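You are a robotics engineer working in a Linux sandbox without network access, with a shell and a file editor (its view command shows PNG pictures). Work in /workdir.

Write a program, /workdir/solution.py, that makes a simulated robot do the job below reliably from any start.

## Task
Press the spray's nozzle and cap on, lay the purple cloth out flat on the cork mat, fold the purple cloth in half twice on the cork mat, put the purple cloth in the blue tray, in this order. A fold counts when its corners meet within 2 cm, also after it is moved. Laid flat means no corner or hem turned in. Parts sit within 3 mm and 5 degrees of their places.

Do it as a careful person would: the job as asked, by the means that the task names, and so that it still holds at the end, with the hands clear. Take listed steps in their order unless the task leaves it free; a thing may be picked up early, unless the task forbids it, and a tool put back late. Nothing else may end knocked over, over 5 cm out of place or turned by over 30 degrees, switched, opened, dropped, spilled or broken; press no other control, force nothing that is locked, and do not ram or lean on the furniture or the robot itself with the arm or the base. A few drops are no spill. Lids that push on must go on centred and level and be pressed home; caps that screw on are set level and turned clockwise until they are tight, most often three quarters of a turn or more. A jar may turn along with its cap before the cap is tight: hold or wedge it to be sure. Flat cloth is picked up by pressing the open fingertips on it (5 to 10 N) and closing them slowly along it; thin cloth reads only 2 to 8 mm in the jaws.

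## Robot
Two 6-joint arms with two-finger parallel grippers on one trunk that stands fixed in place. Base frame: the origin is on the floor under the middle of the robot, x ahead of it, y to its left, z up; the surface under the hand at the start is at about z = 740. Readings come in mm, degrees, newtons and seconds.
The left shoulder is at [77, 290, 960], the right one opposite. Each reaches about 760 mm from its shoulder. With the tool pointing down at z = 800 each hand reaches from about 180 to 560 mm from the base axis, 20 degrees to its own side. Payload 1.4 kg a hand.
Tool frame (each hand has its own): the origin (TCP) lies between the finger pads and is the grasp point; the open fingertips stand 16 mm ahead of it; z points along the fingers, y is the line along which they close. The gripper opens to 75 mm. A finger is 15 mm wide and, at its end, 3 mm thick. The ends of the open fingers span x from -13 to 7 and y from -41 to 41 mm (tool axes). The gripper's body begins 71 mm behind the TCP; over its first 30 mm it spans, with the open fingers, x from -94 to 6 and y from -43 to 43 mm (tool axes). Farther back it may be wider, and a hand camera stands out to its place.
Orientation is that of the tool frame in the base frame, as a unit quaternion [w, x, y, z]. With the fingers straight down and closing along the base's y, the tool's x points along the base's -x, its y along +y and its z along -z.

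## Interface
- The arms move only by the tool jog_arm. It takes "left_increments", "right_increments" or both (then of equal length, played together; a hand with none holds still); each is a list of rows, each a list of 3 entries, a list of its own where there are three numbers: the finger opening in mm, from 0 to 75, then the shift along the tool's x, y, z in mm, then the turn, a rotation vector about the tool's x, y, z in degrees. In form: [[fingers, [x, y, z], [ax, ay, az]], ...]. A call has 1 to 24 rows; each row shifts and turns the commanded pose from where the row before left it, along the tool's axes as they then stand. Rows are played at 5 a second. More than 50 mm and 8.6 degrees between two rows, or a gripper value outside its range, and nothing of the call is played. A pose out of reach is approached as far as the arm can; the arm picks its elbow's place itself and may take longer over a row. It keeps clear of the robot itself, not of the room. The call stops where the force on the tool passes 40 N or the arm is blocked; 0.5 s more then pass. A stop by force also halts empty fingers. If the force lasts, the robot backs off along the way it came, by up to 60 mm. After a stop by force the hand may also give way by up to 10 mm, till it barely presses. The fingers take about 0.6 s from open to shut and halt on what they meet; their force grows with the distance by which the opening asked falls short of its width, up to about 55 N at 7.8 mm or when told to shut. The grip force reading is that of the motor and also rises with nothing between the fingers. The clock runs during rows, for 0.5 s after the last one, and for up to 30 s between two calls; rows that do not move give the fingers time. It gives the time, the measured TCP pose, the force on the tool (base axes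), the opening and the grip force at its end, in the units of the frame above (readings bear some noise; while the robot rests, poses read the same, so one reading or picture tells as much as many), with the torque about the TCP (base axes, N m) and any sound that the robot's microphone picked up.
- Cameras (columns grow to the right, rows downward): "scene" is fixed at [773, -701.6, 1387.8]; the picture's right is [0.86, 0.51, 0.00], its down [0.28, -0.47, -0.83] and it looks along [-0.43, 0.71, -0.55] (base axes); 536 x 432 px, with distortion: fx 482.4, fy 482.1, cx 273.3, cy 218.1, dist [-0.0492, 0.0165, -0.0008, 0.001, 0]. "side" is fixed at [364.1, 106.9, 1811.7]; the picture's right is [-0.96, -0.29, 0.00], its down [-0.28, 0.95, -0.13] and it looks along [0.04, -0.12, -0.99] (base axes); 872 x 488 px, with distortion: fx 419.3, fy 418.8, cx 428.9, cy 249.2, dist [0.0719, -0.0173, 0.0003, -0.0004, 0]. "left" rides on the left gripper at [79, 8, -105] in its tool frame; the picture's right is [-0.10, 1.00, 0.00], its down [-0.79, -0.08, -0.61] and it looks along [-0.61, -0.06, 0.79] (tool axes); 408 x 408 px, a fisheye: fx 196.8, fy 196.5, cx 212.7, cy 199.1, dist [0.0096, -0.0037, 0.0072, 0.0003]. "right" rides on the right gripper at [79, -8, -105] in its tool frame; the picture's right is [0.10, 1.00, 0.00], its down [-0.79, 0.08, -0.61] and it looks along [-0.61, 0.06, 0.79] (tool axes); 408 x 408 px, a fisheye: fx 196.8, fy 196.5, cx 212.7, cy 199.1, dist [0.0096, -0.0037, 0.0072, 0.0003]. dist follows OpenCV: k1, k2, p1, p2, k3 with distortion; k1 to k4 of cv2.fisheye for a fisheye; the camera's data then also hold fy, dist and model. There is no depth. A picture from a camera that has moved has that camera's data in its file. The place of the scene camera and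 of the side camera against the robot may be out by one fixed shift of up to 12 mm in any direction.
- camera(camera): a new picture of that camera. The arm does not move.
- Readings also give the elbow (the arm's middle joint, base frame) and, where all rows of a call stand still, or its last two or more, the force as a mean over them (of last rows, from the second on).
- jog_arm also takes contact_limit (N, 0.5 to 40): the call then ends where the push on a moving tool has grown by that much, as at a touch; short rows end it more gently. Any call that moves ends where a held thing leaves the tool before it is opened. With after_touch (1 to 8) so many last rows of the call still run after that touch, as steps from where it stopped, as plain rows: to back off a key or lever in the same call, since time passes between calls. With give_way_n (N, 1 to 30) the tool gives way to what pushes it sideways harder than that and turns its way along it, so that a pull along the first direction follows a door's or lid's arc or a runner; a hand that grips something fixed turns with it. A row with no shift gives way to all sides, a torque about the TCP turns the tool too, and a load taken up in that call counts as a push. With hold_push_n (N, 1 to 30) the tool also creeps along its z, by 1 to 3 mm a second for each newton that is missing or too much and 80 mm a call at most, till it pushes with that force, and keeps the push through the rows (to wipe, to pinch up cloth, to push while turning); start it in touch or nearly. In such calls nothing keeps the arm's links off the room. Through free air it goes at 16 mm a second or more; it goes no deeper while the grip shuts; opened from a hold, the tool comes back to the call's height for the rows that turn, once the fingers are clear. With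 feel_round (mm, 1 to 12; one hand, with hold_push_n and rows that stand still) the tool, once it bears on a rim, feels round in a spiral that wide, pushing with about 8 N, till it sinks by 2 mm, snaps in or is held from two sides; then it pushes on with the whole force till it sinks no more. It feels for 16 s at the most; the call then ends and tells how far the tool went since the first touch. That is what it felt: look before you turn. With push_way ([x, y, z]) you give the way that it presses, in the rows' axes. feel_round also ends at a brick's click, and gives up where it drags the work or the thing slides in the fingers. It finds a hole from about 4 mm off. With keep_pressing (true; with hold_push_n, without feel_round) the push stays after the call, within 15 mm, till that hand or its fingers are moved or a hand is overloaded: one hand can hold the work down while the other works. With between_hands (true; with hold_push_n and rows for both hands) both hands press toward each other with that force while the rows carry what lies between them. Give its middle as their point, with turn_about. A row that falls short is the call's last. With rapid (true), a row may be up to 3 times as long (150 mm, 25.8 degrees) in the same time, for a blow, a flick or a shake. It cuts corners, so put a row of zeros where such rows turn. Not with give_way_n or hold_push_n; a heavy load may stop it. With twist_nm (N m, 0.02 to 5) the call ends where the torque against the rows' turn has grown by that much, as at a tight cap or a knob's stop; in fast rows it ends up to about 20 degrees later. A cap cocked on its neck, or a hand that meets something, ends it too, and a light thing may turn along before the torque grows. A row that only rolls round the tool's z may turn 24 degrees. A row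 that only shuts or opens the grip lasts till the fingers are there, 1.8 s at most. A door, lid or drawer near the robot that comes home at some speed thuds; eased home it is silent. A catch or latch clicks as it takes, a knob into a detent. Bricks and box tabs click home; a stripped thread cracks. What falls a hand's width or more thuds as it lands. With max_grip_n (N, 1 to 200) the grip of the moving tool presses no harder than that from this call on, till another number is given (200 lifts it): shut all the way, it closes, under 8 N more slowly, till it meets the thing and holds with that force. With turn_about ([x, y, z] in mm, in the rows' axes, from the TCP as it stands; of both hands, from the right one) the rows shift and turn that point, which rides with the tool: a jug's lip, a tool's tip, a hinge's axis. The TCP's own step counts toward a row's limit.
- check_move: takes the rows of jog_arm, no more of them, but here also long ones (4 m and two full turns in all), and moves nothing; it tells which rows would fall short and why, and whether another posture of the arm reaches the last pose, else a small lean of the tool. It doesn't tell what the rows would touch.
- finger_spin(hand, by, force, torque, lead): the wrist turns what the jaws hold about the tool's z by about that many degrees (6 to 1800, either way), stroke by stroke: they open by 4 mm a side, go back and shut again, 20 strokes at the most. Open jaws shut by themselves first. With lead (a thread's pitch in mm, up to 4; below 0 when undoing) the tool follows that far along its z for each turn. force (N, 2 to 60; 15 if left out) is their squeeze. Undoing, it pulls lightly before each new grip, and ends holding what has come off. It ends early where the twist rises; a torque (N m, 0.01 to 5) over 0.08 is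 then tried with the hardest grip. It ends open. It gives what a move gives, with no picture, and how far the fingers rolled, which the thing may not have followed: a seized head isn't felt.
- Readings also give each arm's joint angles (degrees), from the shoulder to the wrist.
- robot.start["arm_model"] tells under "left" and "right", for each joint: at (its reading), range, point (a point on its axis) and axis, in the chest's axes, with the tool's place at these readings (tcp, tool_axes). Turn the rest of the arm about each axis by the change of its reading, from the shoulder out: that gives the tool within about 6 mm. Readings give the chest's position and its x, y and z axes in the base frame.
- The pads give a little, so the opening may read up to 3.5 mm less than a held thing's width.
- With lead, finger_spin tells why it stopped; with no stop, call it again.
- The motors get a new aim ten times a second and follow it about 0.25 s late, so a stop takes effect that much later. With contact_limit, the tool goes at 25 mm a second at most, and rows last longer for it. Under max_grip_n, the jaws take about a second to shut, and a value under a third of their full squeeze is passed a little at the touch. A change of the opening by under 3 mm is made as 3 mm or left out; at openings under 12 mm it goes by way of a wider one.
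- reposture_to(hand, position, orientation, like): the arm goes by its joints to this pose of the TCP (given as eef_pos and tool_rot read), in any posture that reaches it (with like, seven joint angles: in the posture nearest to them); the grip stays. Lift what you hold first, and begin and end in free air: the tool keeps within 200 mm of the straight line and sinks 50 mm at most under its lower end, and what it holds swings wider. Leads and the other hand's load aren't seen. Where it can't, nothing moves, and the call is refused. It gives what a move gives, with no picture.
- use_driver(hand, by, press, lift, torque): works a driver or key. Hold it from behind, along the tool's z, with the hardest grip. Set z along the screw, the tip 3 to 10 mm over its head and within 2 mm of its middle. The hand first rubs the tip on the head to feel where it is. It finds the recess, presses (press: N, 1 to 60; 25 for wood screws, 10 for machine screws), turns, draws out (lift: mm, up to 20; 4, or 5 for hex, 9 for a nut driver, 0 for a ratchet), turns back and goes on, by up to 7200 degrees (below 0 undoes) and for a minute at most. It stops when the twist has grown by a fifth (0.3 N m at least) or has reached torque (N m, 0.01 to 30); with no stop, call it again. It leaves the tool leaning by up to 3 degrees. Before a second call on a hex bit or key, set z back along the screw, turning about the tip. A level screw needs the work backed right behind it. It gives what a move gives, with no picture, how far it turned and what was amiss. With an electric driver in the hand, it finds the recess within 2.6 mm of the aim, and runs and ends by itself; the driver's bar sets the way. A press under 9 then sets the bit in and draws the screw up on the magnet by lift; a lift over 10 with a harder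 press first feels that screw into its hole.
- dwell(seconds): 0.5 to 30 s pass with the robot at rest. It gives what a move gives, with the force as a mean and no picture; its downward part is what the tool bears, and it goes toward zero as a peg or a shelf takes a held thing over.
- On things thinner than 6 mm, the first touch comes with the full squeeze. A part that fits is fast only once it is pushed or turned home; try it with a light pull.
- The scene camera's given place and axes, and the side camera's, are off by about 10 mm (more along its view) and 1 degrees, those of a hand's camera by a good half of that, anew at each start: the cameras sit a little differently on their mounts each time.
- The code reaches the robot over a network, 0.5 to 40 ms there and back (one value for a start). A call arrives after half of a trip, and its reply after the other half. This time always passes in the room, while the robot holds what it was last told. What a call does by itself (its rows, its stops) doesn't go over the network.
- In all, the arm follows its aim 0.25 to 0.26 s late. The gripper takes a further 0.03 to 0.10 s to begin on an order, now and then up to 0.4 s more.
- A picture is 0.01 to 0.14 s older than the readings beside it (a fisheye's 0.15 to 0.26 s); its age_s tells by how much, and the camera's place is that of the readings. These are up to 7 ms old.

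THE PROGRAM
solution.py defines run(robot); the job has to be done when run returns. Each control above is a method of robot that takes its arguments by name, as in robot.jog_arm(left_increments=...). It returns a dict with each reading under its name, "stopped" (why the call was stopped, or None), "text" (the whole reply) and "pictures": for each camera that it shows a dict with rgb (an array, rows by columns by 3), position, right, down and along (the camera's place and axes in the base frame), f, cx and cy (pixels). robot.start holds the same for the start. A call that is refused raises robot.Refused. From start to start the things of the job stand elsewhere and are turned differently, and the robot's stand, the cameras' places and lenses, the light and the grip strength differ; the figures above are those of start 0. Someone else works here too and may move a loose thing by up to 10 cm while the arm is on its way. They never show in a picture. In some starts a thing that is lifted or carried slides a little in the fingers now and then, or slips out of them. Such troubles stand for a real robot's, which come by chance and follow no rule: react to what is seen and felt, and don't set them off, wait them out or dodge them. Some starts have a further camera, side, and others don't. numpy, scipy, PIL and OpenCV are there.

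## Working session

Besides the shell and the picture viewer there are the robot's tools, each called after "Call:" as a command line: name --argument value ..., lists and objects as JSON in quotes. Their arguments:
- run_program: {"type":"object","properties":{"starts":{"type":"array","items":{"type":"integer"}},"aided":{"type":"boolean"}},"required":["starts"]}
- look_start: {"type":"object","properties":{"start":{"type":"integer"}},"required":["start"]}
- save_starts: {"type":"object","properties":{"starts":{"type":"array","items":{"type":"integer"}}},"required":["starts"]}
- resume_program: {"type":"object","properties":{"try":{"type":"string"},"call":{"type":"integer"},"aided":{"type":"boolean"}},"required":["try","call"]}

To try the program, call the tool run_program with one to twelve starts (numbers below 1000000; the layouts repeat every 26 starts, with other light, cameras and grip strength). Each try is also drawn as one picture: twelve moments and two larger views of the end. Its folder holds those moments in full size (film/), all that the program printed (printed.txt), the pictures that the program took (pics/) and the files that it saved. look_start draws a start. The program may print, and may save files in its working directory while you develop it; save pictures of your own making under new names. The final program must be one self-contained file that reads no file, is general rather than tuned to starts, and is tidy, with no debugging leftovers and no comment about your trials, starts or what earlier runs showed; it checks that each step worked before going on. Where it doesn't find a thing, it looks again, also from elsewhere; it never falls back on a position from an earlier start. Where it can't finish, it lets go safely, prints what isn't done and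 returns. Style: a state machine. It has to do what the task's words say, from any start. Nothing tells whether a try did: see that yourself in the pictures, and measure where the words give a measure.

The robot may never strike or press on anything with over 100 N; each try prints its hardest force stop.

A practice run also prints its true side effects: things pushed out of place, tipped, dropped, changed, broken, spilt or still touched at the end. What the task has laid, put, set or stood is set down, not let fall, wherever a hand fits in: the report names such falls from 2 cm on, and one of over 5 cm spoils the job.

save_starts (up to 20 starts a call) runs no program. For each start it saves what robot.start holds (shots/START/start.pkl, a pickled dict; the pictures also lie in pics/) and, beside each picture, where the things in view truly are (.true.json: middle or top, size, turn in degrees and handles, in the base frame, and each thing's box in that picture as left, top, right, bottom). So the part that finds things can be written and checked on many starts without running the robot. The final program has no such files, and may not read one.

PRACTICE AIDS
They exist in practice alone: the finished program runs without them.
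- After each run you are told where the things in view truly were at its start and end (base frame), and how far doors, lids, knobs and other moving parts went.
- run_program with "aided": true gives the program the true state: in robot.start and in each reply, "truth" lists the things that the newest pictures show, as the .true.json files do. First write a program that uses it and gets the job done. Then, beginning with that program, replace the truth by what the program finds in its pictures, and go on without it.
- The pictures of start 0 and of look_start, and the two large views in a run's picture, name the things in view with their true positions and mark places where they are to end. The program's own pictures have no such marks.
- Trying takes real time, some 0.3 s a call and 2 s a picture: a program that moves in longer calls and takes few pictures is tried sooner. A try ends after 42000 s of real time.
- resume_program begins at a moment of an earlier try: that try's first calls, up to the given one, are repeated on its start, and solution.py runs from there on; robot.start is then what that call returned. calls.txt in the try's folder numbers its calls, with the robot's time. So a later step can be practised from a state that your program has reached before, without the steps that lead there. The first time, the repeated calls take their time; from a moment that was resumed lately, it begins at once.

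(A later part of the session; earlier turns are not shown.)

```bash
cd /workdir && wc -l src/*.py && cat tools/dev.sh && cat /tmp/fl
```

```text
   188 src/arm.py
    42 src/arm0.py
   223 src/calib.py
   281 src/cloth.py
   136 src/clothsee.py
    97 src/dev.py
    14 src/dev0.py
    87 src/exp_base.py
   136 src/exp_classic.py
    27 src/exp_damage.py
    11 src/exp_edge.py
    42 src/exp_fold.py
   104 src/exp_fold2.py
    29 src/exp_fold3.py
    41 src/exp_job.py
    57 src/exp_lift2.py
    47 src/exp_mount.py
   124 src/exp_old2.py
    27 src/exp_prim.py
    43 src/exp_rake.py
    26 src/exp_rel.py
     7 src/exp_spray.py
    16 src/exp_two.py
   228 src/fold.py
   176 src/fold_crease.py
   176 src/fold_old.py
   208 src/fold_slay.py
   242 src/fold_twohand.py
   302 src/job.py
   301 src/job_crease.py
   302 src/job_old.py
   302 src/job_slay.py
   138 src/kin.py
    26 src/main.py
   182 src/parts.py
   156 src/plan.py
   142 src/slay.py
   247 src/spray.py
    70 src/view.py
  5003 total
#!/bin/bash
# usage: dev.sh "python settings"   (dev build of the state machine)
cd /workdir; (cat src/kin.py src/view.py src/calib.py src/arm.py src/plan.py src/parts.py src/spray.py src/clothsee.py src/cloth.py src/fold.py src/job.py src/main.py src/dev.py src/exp_base.py src/exp_job.py src/exp_fold3.py $EXTRA; echo "STOP=();CHECK=()"; echo "$1") > solution.py; python3 -m py_compile solution.py
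NOSPRAY=1;NOREC=1;TMAX=620;STOP=('open_strip','open_square','stow_cloth');PAR.update(short=190,quarter=220);Job.on_mat=lambda s,p:True
```

```bash
cd /workdir && cat src/fold.py
```

```text
# ---------------------------------------------------------------- folding and stowing
# For a fold, the hands take two corners by their edges, lead them over an arc and lay them on the other two.

class Hold:
    """A corner of the cloth, from which one edge runs along a way and the other to a side.

    To take it, one finger pins the cloth while the other rakes the edge that lies across the way toward it."""

    DEPTH, OUTSIDE = 24.0, 10.0

    def __init__(self, quad, way, side, inset=14.0):
        axis = np.abs(unit(quad.ways) @ way).argmax() % 2
        line = unit(quad.ways[axis] - quad.ways[axis + 2])
        self.way = line * np.sign(line @ way)
        self.side = np.cross(UP, self.way) * np.sign(np.cross(UP, self.way) @ side)
        self.corner, self.inset = quad.corners[(quad.corners @ (self.way + self.side)).argmin()], inset

    @property
    def pin(self):
        return self.corner + self.way * self.DEPTH + self.side * self.inset

    def sight(self, view, trust=1.0):
        """Put the corner where a view from close by shows it."""
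        steps = np.arange(-70.0, 90.0)
        grid = at_height(self.corner, MAT_Z + 2.0) + steps[:, None, None] * self.way + steps[None, :, None] * self.side
        patches = blobs(ndimage.binary_opening(view.sample(purple(view.image), grid) > 0.5, iterations=2), 600)
        if not patches:
            raise Failed("the cloth's corner is not to be seen")
        cells = np.argwhere(patches[0])
        tip, edges = cells[cells.sum(1).argmin()], []
        for axis in (0, 1):
            lines = np.arange(tip[1 - axis] + 10, min(tip[1 - axis] + 45, len(steps)))
            edges.append(np.median(patches[0].argmax(axis)[lines]) if len(lines) else tip[axis])
        onward, aside = (tip + edges) / 2.0 + steps[0] - 0.5
        self.corner = self.corner + onward * self.way + aside * self.side * trust
        tag(view, 'corner'); log('   corner', ints([onward, aside]), 'gap', round(norm(cells - edges).min()), at_corner(self))


def rake_postures(holds):
    """Postures with level jaws that close along the holds' ways."""
    tilts = np.arange(-35.0, 56.0, 2.5)
    options = {arm: np.vstack([tool_axes(np.full_like(tilts, heading(hold.way) + turn), tilts) for turn in (-90.0, 90.0)])
               for arm, hold in holds.items()}
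    costs = {arm: np.tile((tilts - 15.0) ** 2 / 40.0, 2) + 0.2 * np.abs(wrap(heading(-options[arm][..., 0]) - outward(arm, hold.pin)))
             for arm, hold in holds.items()}
    spots = {arm: hold.pin - hold.way * hold.DEPTH * 0.7 for arm, hold in holds.items()}
    postures, cost = best_postures(spots, options, costs, (0.0, 60.0))
    log('   postures', [yt(p) for p in postures.values()], round(cost))
    if cost > 1000.0:
        raise Failed("the cloth's corners are out of reach")
    return spots, postures


def rake(rig, holds, postures, dip, push, last=SHUT):
    """Press the fingertips down, the raking one a dip lower, and shut the jaws toward the pins.

    The hand leads against the finger's friction, and presses less as the jaws come together."""
    def pose(arm, opening, height, ahead=0.0, share=1.0):
        way = holds[arm].way
        axes = from_rotvec(np.cross(way, UP) * np.degrees(share * dip / max(opening, 16.0))) @ postures[arm]
        return tip_pose(holds[arm].pin + way * (ahead - opening / 2.0) + UP * (height - dip / 2.0), axes)

    def command(arm, goal, force):
        give = arm.kin.deflection(arm.q, arm.LINK_GIVE + arm.MOTOR_GIVE) * -force
        (point, axes), (aim, aim_axes) = hovers[arm], arm.aimed
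        return goal[0] + aim - point + give[:3], from_rotvec(give[3:]) @ aim_axes @ axes.T @ goal[1]

    first = max(hold.DEPTH + hold.OUTSIDE for hold in holds.values())
    hovers = {arm: pose(arm, first, 12.0) for arm in holds}
    rig.play({arm: path(arm.aimed, hovers[arm], 15.0) + [None] for arm in holds}, dict.fromkeys(holds, [first]))
    for _ in range(2):
        settle(rig, hovers)
    rows = [(first, height, 0.0, 1.0, push * share) for height, share in zip([6.0] + [2.0] * 5, (0.0, 0.0, 0.5, 1.0, 1.0, 1.0))]
    for k, opening in enumerate(np.linspace(first, last, 10)[1:]):
        share = np.interp(opening, (4.0, 16.0), (0.25, 1.0))
        rows.append((opening, 2.0, 2.0 * min(k + 1, 3) * share, share, push * share))
    rig.play({arm: [command(arm, pose(arm, *row[:4]), row[4]) for row in rows] + [None] * 3 for arm in holds},
             dict.fromkeys(holds, [row[0] for row in rows]), exact=True, max_grip_n=200.0)
    log('   rake', [(arm.side[0], ints(rot(2, -heading(h.way)) @ (tip_of(arm.pose) - h.pin)), arm.width, round(arm.force[2])) for arm, h in holds.items()])


def take(rig, seen, holds, layers):
    """Look at corners from close by and take them, each with so many layers."""
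    spots, postures = rake_postures(holds)
    for arm, view in hover(rig, seen, spots, postures).items():
        holds[arm].sight(view, layers == 1)
    rake(rig, holds, postures, PAR['dips'][layers - 1], PAR['pushes'][layers - 1])
    held('taken', holds)


def let_fall(rig, ways, opening, sweep):
    """Open the jaws so that no finger sinks or goes back, and draw them on along ways, which lays the held edges over."""
    def pose(arm, width, onward):
        (point, axes), way = arm.aimed, ways[arm]
        return point + way * (onward + abs(axes[:, 1] @ way) * width / 2.0) + UP * abs(axes[2, 1]) * width / 2.0, axes

    rows = [(width, 0.0) for width in np.linspace(SHUT, opening, 6)[1:]] + [(opening, sweep * k / 6.0) for k in range(7)]
    rig.play({arm: [pose(arm, *row) for row in rows] for arm in ways}, dict.fromkeys(ways, [row[0] for row in rows]))
    rise(rig, list(ways), UP * 50.0)


def curl(rig, seen, arm, hold):
    """Turn an edge up a little, so that it will later ride up the raking finger from under another layer."""
    take(rig, seen, {arm: hold}, 1)
    rise(rig, [arm], UP * PAR['curl_h'])
    let_fall(rig, {arm: -hold.way}, 30.0, 0.0)
    lying('curled', {arm: hold})


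def arc(rig, starts, ends, postures, stages, step=16.0):
    """Lead the hands through stages: shares of the ways from starts to ends, and heights."""
    carry(rig, {arm: [starts[arm] + (ends[arm] - starts[arm]) * share + UP * height for share, height in stages] for arm in starts},
          {arm: [postures[arm]] * len(stages) for arm in starts}, step)


def fold_away(rig, holds, goals, pull):
    """Draw the cloth nearer by its held near corners, and lay these on the far ones."""
    def ends():
        return {arm: goal.pin - goal.way * PAR['overs'][0] for arm, goal in goals.items()}

    postures = {arm: tool_axes(heading(-arm.axes[:, 0]), 15.0) for arm in holds}
    first = {arm: at_height(tip_of(arm.pose), MAT_Z) for arm in holds}
    back = -sum(hold.way for hold in holds.values()) / 2.0
    level = np.clip(min(point[0] for point in first.values()) - PAR['nearest'], 0.0, pull)
    starts, height = {arm: point + back * level for arm, point in first.items()}, np.interp(pull - level, (0.0, 20.0, 90.0), (22.0, 70.0, 160.0))
    arc(rig, first, starts, postures, [(0.03, 22.0), (0.35, 22.0), (0.7, 22.0), (1.0, 22.0), (1.0, height)], 14.0)
    for goal in goals.values():
        goal.corner = goal.corner + back * max(pull - 8.0, 0.0)
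    held('pulled', holds); lying('far', goals, False)
    arc(rig, starts, ends(), postures, [(0.04, max(35.0, height)), (0.2, max(70.0, height)), (0.42, max(115.0, height)), (0.6, 98.0), (0.74, 70.0)])
    for arm, goal in goals.items():
        goal.sight(arm.glimpse())
    height = PAR['hx'][0]
    arc(rig, starts, ends(), postures, [(0.9, height + 22.0), (1.0, height)], 10.0)
    settle(rig, {arm: tip_pose(end + UP * height, arm.aimed[1]) for arm, end in ends().items()})
    lying('down', goals, False)
    let_fall(rig, {arm: -goal.way for arm, goal in goals.items()}, *PAR['fall'][0])
    lying('laid', goals)


def leaning(axes, way, degrees):
    """A posture leaned so that the hand's body leads along a way."""
    return from_rotvec(np.cross(UP, way) * degrees) @ axes


def fold_across(rig, arm, hold, goal):
    """Lay the held end of the once folded cloth on its other end.

    The hand swings wide over the first crease, so that the corner hanging from it comes down in its place."""
    def go(stages, step=14.0):
        end = goal.pin - goal.way * PAR['overs'][1]
        carry(rig, {arm: [start + (end - start) * share + hold.side * aside * PAR['k'] + UP * (height - max(height - 60.0, 0.0) * 0.35 * (1.0 - PAR['k'])) for share, aside, height, _, _ in stages]},
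              {arm: [leaning(tool_axes(heading(hold.way) + 90.0, first + tilt * PAR['k'] + PAR['t2'] * share), hold.way, lean * PAR['lean'] / 45.0) for share, *_, lean, tilt in stages]}, step)
        return end + UP * stages[-1][2]

    start, first = at_height(tip_of(arm.pose), MAT_Z), np.degrees(np.arcsin(-arm.axes[2, 0]))
    for part in PAR['arc2'][:-1]:
        go(part); both('arc', arm, hold, goal)
    end = go(PAR['arc2'][-1], 10.0)
    settle(rig, {arm: tip_pose(end, arm.aimed[1])})
    lying('down', {arm: goal}, False)
    let_fall(rig, {arm: hold.way}, *PAR['fall'][1])
    lying('laid', {arm: goal})


def crease_postures(tips, way, tilt, further=()):
    """Postures for pinching at spots with the jaws closing exactly along a way."""
    postures, cost = pinch_postures({arm: (tip, way, *further) for arm, tip in tips.items()}, 3.0, tilt)
    if cost > 1000.0:
        raise Failed("the cloth's middle is out of reach")
    return {arm: rot(2, wrap(2.0 * (heading(way) - heading(axes[:, 1]))) / 2.0) @ axes for arm, axes in postures.items()}


def over_tray(rig, sights):
    """Views by the left hand's camera from places (x, y from the mat's middle) and yaws, one after the other."""
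    for x, y, yaw in sights:
        pose = vec(min(rig.mat.centre[0], 500.0) + x, rig.mat.centre[1] + y, 1000.0), tool_axes(yaw, 35.0)
        glide(rig, {rig.left: pose, rig.right: home(rig.right)}, {rig.left: [OPEN]})
        yield rig.left.look()


def find_tray(rig):
    """Place the tray by the left hand's camera and the fixed ones, from as many places as it takes."""
    views = [view for view in map(rig.look, rig.fixed) if view.placed]
    for view in over_tray(rig, [(0.0, 260.0, 15.0), (-60.0, 300.0, 0.0), (20.0, 150.0, 40.0)]):
        views.append(view)
        tray = Tray.find([view], rig.mat) or Tray.find(views, rig.mat)
        if tray is not None:
            return tray
    raise Failed("the tray is not to be seen")


def pinch_crease(rig, seen, arm, facing):
    """Take the twice folded cloth by its last crease, which faces about a way. Returns the way that it faces.

    One finger pins the cloth while the other rakes the crease toward it."""
    quad, inside, outside = Quad(seen), 24.0, 12.0
    side = (np.cross(quad.ways, UP) @ facing).argmax()
    way, middle = unit(np.cross(quad.ways[side], UP)), quad.corners[side] + quad.ways[side] / 2.0 + PAR['g3'] * unit(quad.ways[side])
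    tips = {arm: seen.points[norm(seen.points - middle).argmin()] - way * (inside - outside) / 2.0}
    postures = {arm: tool_axes(heading(way) - 90.0, 25.0)}
    if strain(arm, *tip_pose(tips[arm], postures[arm])) > 1000.0:
        postures = crease_postures(tips, way, 25.0)
    hover(rig, seen, tips, postures)
    lower(rig, tips, postures, inside + outside, 22.0, 2)
    stroke(rig, {arm: -way * (inside + outside) / 2.0}, (inside + outside, SHUT), 8.0)
    check_grip(rig, [arm], inside + outside)
    rel('rake', [arm], way, postures[arm])
    return way


def tow(rig, arm, way):
    """Draw the folded cloth, low and crease first, over the tray's near side rim, and lay it down inside."""
    lane, middle = rig.tray.axes[:, 1], rig.tray.centre - rig.tray.axes[:, 0] * 10.0
    start, rim = tip_of(arm.aimed), middle - lane * 90.0
    t = np.linspace(0.0, 1.0, 9)[1:, None]
    curve = (1 - t) ** 3 * start + 3 * t * (1 - t) ** 2 * (start + way * 15.0) + 3 * t ** 2 * (1 - t) * (rim - lane * 70.0) + t ** 3 * rim
    points = [at_height(point, MAT_Z + 58.0) for point in curve]
    points += [middle + lane * onward + UP * height for onward, height in ((-40.0, 58.0), (10.0, 50.0), (45.0, 30.0), (66.0, 14.0))]
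    yaws = ndimage.gaussian_filter1d(heading(np.vstack([way, np.diff([start] + points, axis=0)])) - 90.0, 1.5, mode="nearest")[1:]
    wishes = [tool_axes(0.7 * yaw, np.clip((norm((point - arm.kin.base)[:2]) - 470.0) / 4.2, 25.0, 52.0)) for point, yaw in zip(points, yaws)]
    for part in (slice(0, 4), slice(4, 8), slice(8, 12)):
        carry(rig, {arm: points[part]}, {arm: wishes[part]}, 14.0)
        rel('tow', [arm], lane, wishes[part][-1])
    arm.play([None] * 3, [8.0, 16.0, 24.0])
    rise(rig, [arm], UP * 60.0)
```

```bash
cd /workdir && cat src/job.py src/main.py
```

```text
# ---------------------------------------------------------------- the job

class Job:
    """The state machine. Each state does one step, checks it and returns the next state."""

    # Places over the mat's middle (x, y outward, z) and postures (yaw, tilt, lean) from which a hand sees the mat.
    SIGHTS = [(-80, 250, 250, -20, 0, 0), (-20, 150, 200, -60, 15, 0), (40, 130, 185, 20, 25, 10), (-60, 110, 130, -90, -15, 10),
              (-60, 120, 230, 40, -10, -15), (60, 200, 220, -30, 35, 0), (-110, 170, 185, -30, 10, -20)]
    # Places (x, y from the mat's middle) and postures (yaw, tilt) from which the right hand sees the spray's parts.
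    LOOKOUTS = [(-150, -230, -15, 0), (-40, -330, 35, 20), (0, -150, -45, 20), (60, -200, -10, 35), (-100, -100, 0, 10),
                (-100, -380, 60, -5), (-140, -140, -70, -15)]
    # The way along which the second fold is laid.
    LANE = along(105.0)

    def __init__(self, robot):
        self.rig = Rig(robot)
        self.left, self.right = self.rig.arms
        self.loose = [Nozzle, Cap]
        self.bottle = self.part = self.seen = None
        self.held_last, self.areas = [], []
        self.visits, self.recheck = {}, self.locate_tray

    def count(self, name, most):
        """Count one more go at something, and give up if there have been too many."""
        self.visits[name] = self.visits.get(name, 0) + 1
        if self.visits[name] > most:
            raise GiveUp(f"{name} did not work in {most} goes")
        return self.visits[name]

    def calibrate(self):
        """Find the mat, and fit both arms' models and the fixed cameras to it."""
        rig = self.rig
        self.count("finding the mat", 3)
        rig.mat = Mat.find([View(rig.picture(name)) for name in rig.fixed])
        if rig.mat is None:
            raise Failed("the mat is not to be seen")
        middle = vec(np.clip(rig.mat.centre[0], 420.0, 470.0), *rig.mat.centre[1:])
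        glide(rig, {arm: home(arm) for arm in rig.arms}, {arm: [OPEN] for arm in rig.arms})
        for arm in rig.arms:
            side = arm.kin.sign
            for x, y, z, yaw, tilt, lean in self.SIGHTS:
                pose = middle + vec(x, side * y, z), tool_axes(side * yaw, tilt, side * lean)
                if arm.margin(*pose) > 2.0:
                    glide(rig, {arm: pose})
                    arm.look()
            glide(rig, {arm: home(arm)})
            if len(arm.model.poses) < 4:
                raise Failed(f"the {arm.side} hand's camera does not show the mat")
        return self.find_parts

    def find_parts(self):
        """Look over the bench for the bottle and the loose parts."""
        rig, arm, kind = self.rig, self.right, self.loose[0]
        go = self.count(f"putting the {kind.name} on", 9)
        views = [rig.look("scene")]
        views = views if rig.fixed["scene"] is not None else []
        wanted = [Bottle] + [kind for kind in self.loose[::-1] if not isinstance(arm.held, kind)]
        rig.posts = {}
        for x, y, yaw, tilt in self.LOOKOUTS:
            pose = vec(max(min(rig.mat.centre[0], 500.0) + x, 290.0), rig.mat.centre[1] + y, 985.0), tool_axes(yaw, tilt)
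            if strain(arm, *pose) < 1000.0:
                glide(rig, {arm: pose}, None if arm.held else {arm: [OPEN]})
                views.append(arm.look())
            if len(views) > 3:
                found = {}
                for each in wanted:
                    found[each] = each.find(views, rig.mat, [part for part in found.values() if part])
                if all(found.values()):
                    break
        st('found', 'bottle', 'nozzle', 'cap')
        rig.posts = {part.name: part.post for part in found.values() if part}
        if found[Bottle] is None:
            raise Failed("the bottle is not to be seen standing on the bench")
        self.bottle, self.part = found[Bottle], found.get(kind)
        self.bottle.orient(views)
        return self.push_part if arm.held else self.inspect_part if self.part else self.check_part

    def inspect_part(self):
        """See from close by how the part rests."""
        arm, part, views = self.right, self.part, []
        out = outward(arm, part.centre)
        for turn in (-35.0, 35.0, None, 90.0, -90.0):
            turn = wrap(2.0 * (heading(self.part.axis) - out)) / 2.0 if turn is None else turn
            views.append(peek(arm, part.centre, out + turn))
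            if len(views) > 1:
                self.part = type(part).rested(views, self.rig.mat, part.centre, (3.5, 1.5, 0.5, 0.2))
                log('   inspect', self.part.centre, self.part.axis, [round(self.part.agreement(view), 2) for view in views])
                st('seen', part.name)
                if max(self.part.agreement(view) for view in views[-2:]) < 0.6:
                    raise Failed(f"the {part.name} is not where it was seen")
                if self.part.orient(views):
                    self.rig.posts[part.name] = self.part.post
                    return self.take_part if self.part.axis[2] < -0.7 else self.turn_part
        raise Failed(f"the {part.name}'s open end is not to be seen")

    def turn_part(self):
        self.count(f"standing the {self.part.name} up", 8)
        self.part = turn_over(self.right, self.part)
        return self.inspect_part

    def take_part(self):
        """Pick the standing part up with a tilt of the hand that also suits the push."""
        arm, part = self.right, self.part
        picks = grasp_poses(arm, part, FINE)[1] + 0.1 * np.abs(wrap(FINE_YAWS - outward(arm, part.centre)))
        puts = pressing_costs(arm, self.bottle, part.seat + part.hold, FINE)
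        costs = picks + puts.reshape(-1, 72).min(1).repeat(72) + np.abs(FINE_TILTS - 10.0)
        log('   take', yt(FINE[costs.argmin()]), costs.min(), picks[costs.argmin()])
        awkward = costs.min() > puts.min() + 100.0 or FINE_TILTS[costs.argmin()] > max(FINE_TILTS[puts.argmin()], 10.0) + 6.0
        if awkward and norm(part.centre - free_spot(self.rig, part)) > 80.0:
            self.count(f"fetching the {part.name}", 4)
            grasp(arm, part, FINE[(picks + np.abs(FINE_TILTS - 10.0)).argmin()])
            self.part = type(part)(put_aside(arm) + UP * part.height)
            return self.inspect_part
        grasp(arm, part, FINE[costs.argmin()])
        return self.push_part

    def push_part(self):
        if not push_on(self.right, self.bottle):
            put_aside(self.right)
            raise Failed("the part did not go on the bottle")
        let_go(self.right)
        return self.check_part

    def check_part(self):
        """Measure how high the part sits on the bottle."""
        arm, bottle, kind = self.right, self.bottle, self.loose[0]
        views = [peek(arm, bottle.foot + UP * 80.0, outward(arm, bottle.centre) + turn) for turn in (55.0, -55.0)]
        bottle.fit(views, (3.0, 1.0, 0.3, 0.1))
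        self.rig.posts["bottle"] = bottle.post
        seat = bottle.foot + UP * (kind.seat + kind.length / 2)
        part = kind(seat + UP * 8.0, -UP).fit(views, (3.5, 1.0, 0.3, 0.1), [UP])
        proud = part.centre[2] - seat[2]
        log('RESULT', kind.name, part.centre - seat, [round(each.agreement(view), 2) for view in views for each in (part, bottle)])
        st('end', kind.name, 'bottle')
        if max(part.agreement(view) for view in views) < 0.45:
            raise Failed(f"the {kind.name} is not on the bottle")
        if proud > 1.8 and self.count(f"pressing the {kind.name} home", 99) <= 3:
            press_home(arm, bottle, kind)
            return self.check_part
        if proud > 3.0:
            raise GiveUp(f"the {kind.name} sits {proud:.0f} mm too high")
        self.loose.pop(0)
        return self.find_parts if self.loose else self.locate_tray

    def locate_tray(self):
        self.count("finding the tray", 4)
        self.rig.tray = find_tray(self.rig)
        return self.look_at_cloth

    def on_mat(self, points):
        return (np.abs(self.rig.mat.local(points)) < MAT_HALF + 2.0).all()

    def look_at_cloth(self):
        """Tell from the cloth's outline whether it lies flat on the mat, or else how to open it further."""
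        self.count("laying the cloth flat", 70)
        self.recheck = self.look_at_cloth
        seen = self.seen = survey(self.rig)
        quad = Quad(seen)
        show(seen, quad, 'look')
        leeway = min(sum(area > 0.9 for area in self.areas), 3)
        straight = quad.sides.min() > SIDE - 18.0 - leeway and max(quad.gaps.max(), quad.wobble) < 13.0 + leeway
        if straight and seen.area > 0.935 - 0.005 * leeway and self.on_mat(quad.corners):
            self.held_last, self.areas = [], []
            return self.fold_first
        self.areas.append(seen.area)
        stuck = len(self.areas) > 4 and max(self.areas[-4:]) < min(max(self.areas[:-4]) + 0.03, 0.88)
        away = np.abs(self.rig.mat.local(seen.centre)).max() > 170.0
        return self.fetch_cloth if stuck or away else self.spread_cloth

    def fetch_cloth(self):
        """Bring the cloth to the mat with one hand, which also shakes its folds out."""
        self.held_last, self.areas = [], []
        fetch(self.rig, self.seen, sorted(self.seen.corners, key=lambda corner: norm(corner.point - self.rig.mat.centre) + corner.angle))
        return self.look_at_cloth

    def spread_cloth(self):
        """Spread the cloth from two corners. While it stays doubled, pinch farther in, which takes the upper layer alone."""
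        doubled = len(self.areas) > 1 and self.areas[-1] < min(self.areas[-2] + 0.05, 0.72)
        draw('spread', self.seen.area > 0.72)
        return self.spread_from(self.seen.corners, 46.0 if doubled else PAR['depth'])

    def spread_from(self, corners, depth):
        grips = choose_grips(self.rig, self.seen, corners, self.held_last, depth)
        if grips is None:
            return self.fetch_cloth
        unlike, tips, postures = grips
        mark(tips, unlike)
        self.held_last = spread(self.rig, self.seen, tips, postures, PAR['open'])
        return self.look_at_cloth

    def fold_first(self):
        """Fold the near edge onto the far one, and leave the strip at the near side of the mat."""
        rig, quad = self.rig, Quad(self.seen)
        self.count("folding the cloth", 14)
        before()
        holds, goals = ({arm: Hold(quad, along(way), along(-90.0 * arm.kin.sign)) for arm in rig.arms} for way in (0.0, 180.0))
        if PAR['curl']:
            curl(rig, self.seen, self.left, Hold(quad, along(-90.0), along(180.0), PAR['curl']))
        take(rig, self.seen, holds, 1)
        fold_away(rig, holds, goals, max(quad.corners[:, 0].max() - max(rig.mat.centre[0] - 18.0, PAR['far']), 0.0))
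        return self.check_first

    def check_first(self):
        """Where one half juts out beyond the other, the outline is wider or longer than half the cloth."""
        self.recheck = self.check_first
        self.seen = survey(self.rig)
        quad = Quad(self.seen)
        show(self.seen, quad, 'fold1')
        short, long = np.sort(quad.sides).reshape(2, 2)
        if not (self.on_mat(quad.corners) and 135.0 < short[0] and short[1] < PAR['short'] and SIDE - 14.0 < long[0] and long[1] < SIDE + PAR['long']):
            return self.start_over("the first fold's corners do not meet", self.open_strip)
        return self.fold_second

    def open_strip(self):
        """Spread the once folded cloth from the corners of its upper half."""
        draw('spread', False)
        return self.spread_from([corner for corner in self.seen.corners if corner.point[0] > self.seen.centre[0]], 36.0)

    def open_square(self):
        """Shake the twice folded cloth out from the loose corner of its top layer."""
        loose = along(heading(self.LANE) - 135.0)
        fetch(self.rig, self.seen, sorted(self.seen.corners, key=lambda corner: -corner.point @ loose)[:2], 38.0)
        return self.look_at_cloth

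    def fold_second(self):
        """Fold the strip's left end onto its right one."""
        hold, goal = (Hold(Quad(self.seen), along(way), along(180.0), PAR['inset']) for way in (-90.0, 90.0))
        hold.DEPTH = goal.DEPTH = PAR['depth2']
        take(self.rig, self.seen, {self.right: hold}, 2)
        fold_across(self.rig, self.right, hold, goal)
        return self.check_second

    def neat(self, quad):
        """Whether an outline is that of four layers with their corners together."""
        return 128.0 < quad.sides.min() and quad.sides.max() < PAR['quarter']

    def check_second(self):
        self.recheck = self.check_second
        self.seen = survey(self.rig)
        quad = Quad(self.seen)
        show(self.seen, quad, 'fold2')
        if not (self.on_mat(quad.corners) and self.neat(quad)):
            return self.start_over("the second fold's corners do not meet", self.open_square)
        return self.stow_cloth

    def stow_cloth(self):
        rig = self.rig
        self.count("putting the cloth in the tray", 10)
        rig.tray = find_tray(rig)
        tow(rig, self.left, pinch_crease(rig, self.seen, self.left, self.LANE))
        return self.check_tray

    def check_tray(self):
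        """See that the cloth lies inside the tray and is still folded."""
        rig = self.rig
        self.recheck = self.check_tray
        views = list(over_tray(rig, [(30.0, 230.0, 25.0), (20.0, 370.0, -10.0)]))
        seen = outline_in(views, self.seen.plan, Tray.FLOOR + 3.0)
        if seen is None:
            return self.start_over("the cloth is not in the tray", self.look_at_cloth)
        self.seen = seen
        quad = Quad(seen)
        show(seen, quad, 'tray')
        if np.abs(rig.tray.local(seen.points)).max() > Tray.HALF + 4.0 or not self.neat(quad):
            return self.start_over("the cloth does not lie folded in the tray", self.open_square)
        return self.finish

    def start_over(self, reason, state):
        print(f"{reason}: laying it out again")
        self.held_last, self.areas, self.recheck = [], [], self.look_at_cloth
        return state

    def finish(self):
        glide(self.rig, {arm: home(arm) for arm in self.rig.arms})
        print("The nozzle and the cap are on, and the cloth lies in the tray, folded twice.")

    def recover(self):
        """Get the hands clear after a step that did not work, and start again from what is to be seen."""
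        rig = self.rig
        if rig.mat is None:
            return self.calibrate
        if not self.loose:
            self.put_cloth_down()
        for arm in rig.arms:
            if arm.held is None and arm.width < 30.0:
                arm.fingers(arm.width + 20.0, 3)
            if arm.point[2] < 940.0:
                arm.move(at_height(arm.point, min(arm.point[2] + 100.0, 950.0)), arm.axes, step=15.0)
        return self.find_parts if self.loose else self.recheck

    def put_cloth_down(self):
        """Lay down a cloth that is still held."""
        arms = holding(self.rig)
        if len(arms) == 2:
            self.rig.play({arm: path(arm.aimed, tip_pose(at_height(tip_of(arm.aimed), MAT_Z + 25.0), arm.aimed[1]), 20.0) for arm in arms})
            release(self.rig, arms)
        elif arms:
            other = self.left if arms[0] is self.right else self.right
            glide(self.rig, {other: home(other)}, {other: [OPEN]})
            drape(self.rig, arms[0])

    def stand_down(self, reason):
        """Let go of everything safely and tell what is left undone."""
        try:
            if self.right.held is not None:
                put_aside(self.right)
            self.recover()
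        except (Failed, self.rig.robot.Refused) as trouble:
            print(f"The hands could not be got clear: {trouble}")
        undone = [f"the {kind.name} is not on" for kind in self.loose] + ["the cloth does not lie folded twice in the tray"]
        print(f"Not done: {', '.join(undone)} ({reason}).")


def run(robot):
    job = Job(robot)
    state = job.calibrate
    try:
        while state is not None:
            try:
                state = state()
            except (Failed, robot.Refused) as trouble:
                print(f"{state.__name__}: {trouble}")
                job.count("recovering", 60)
                state = job.recover
    except GiveUp as reason:
        job.stand_down(reason)
```

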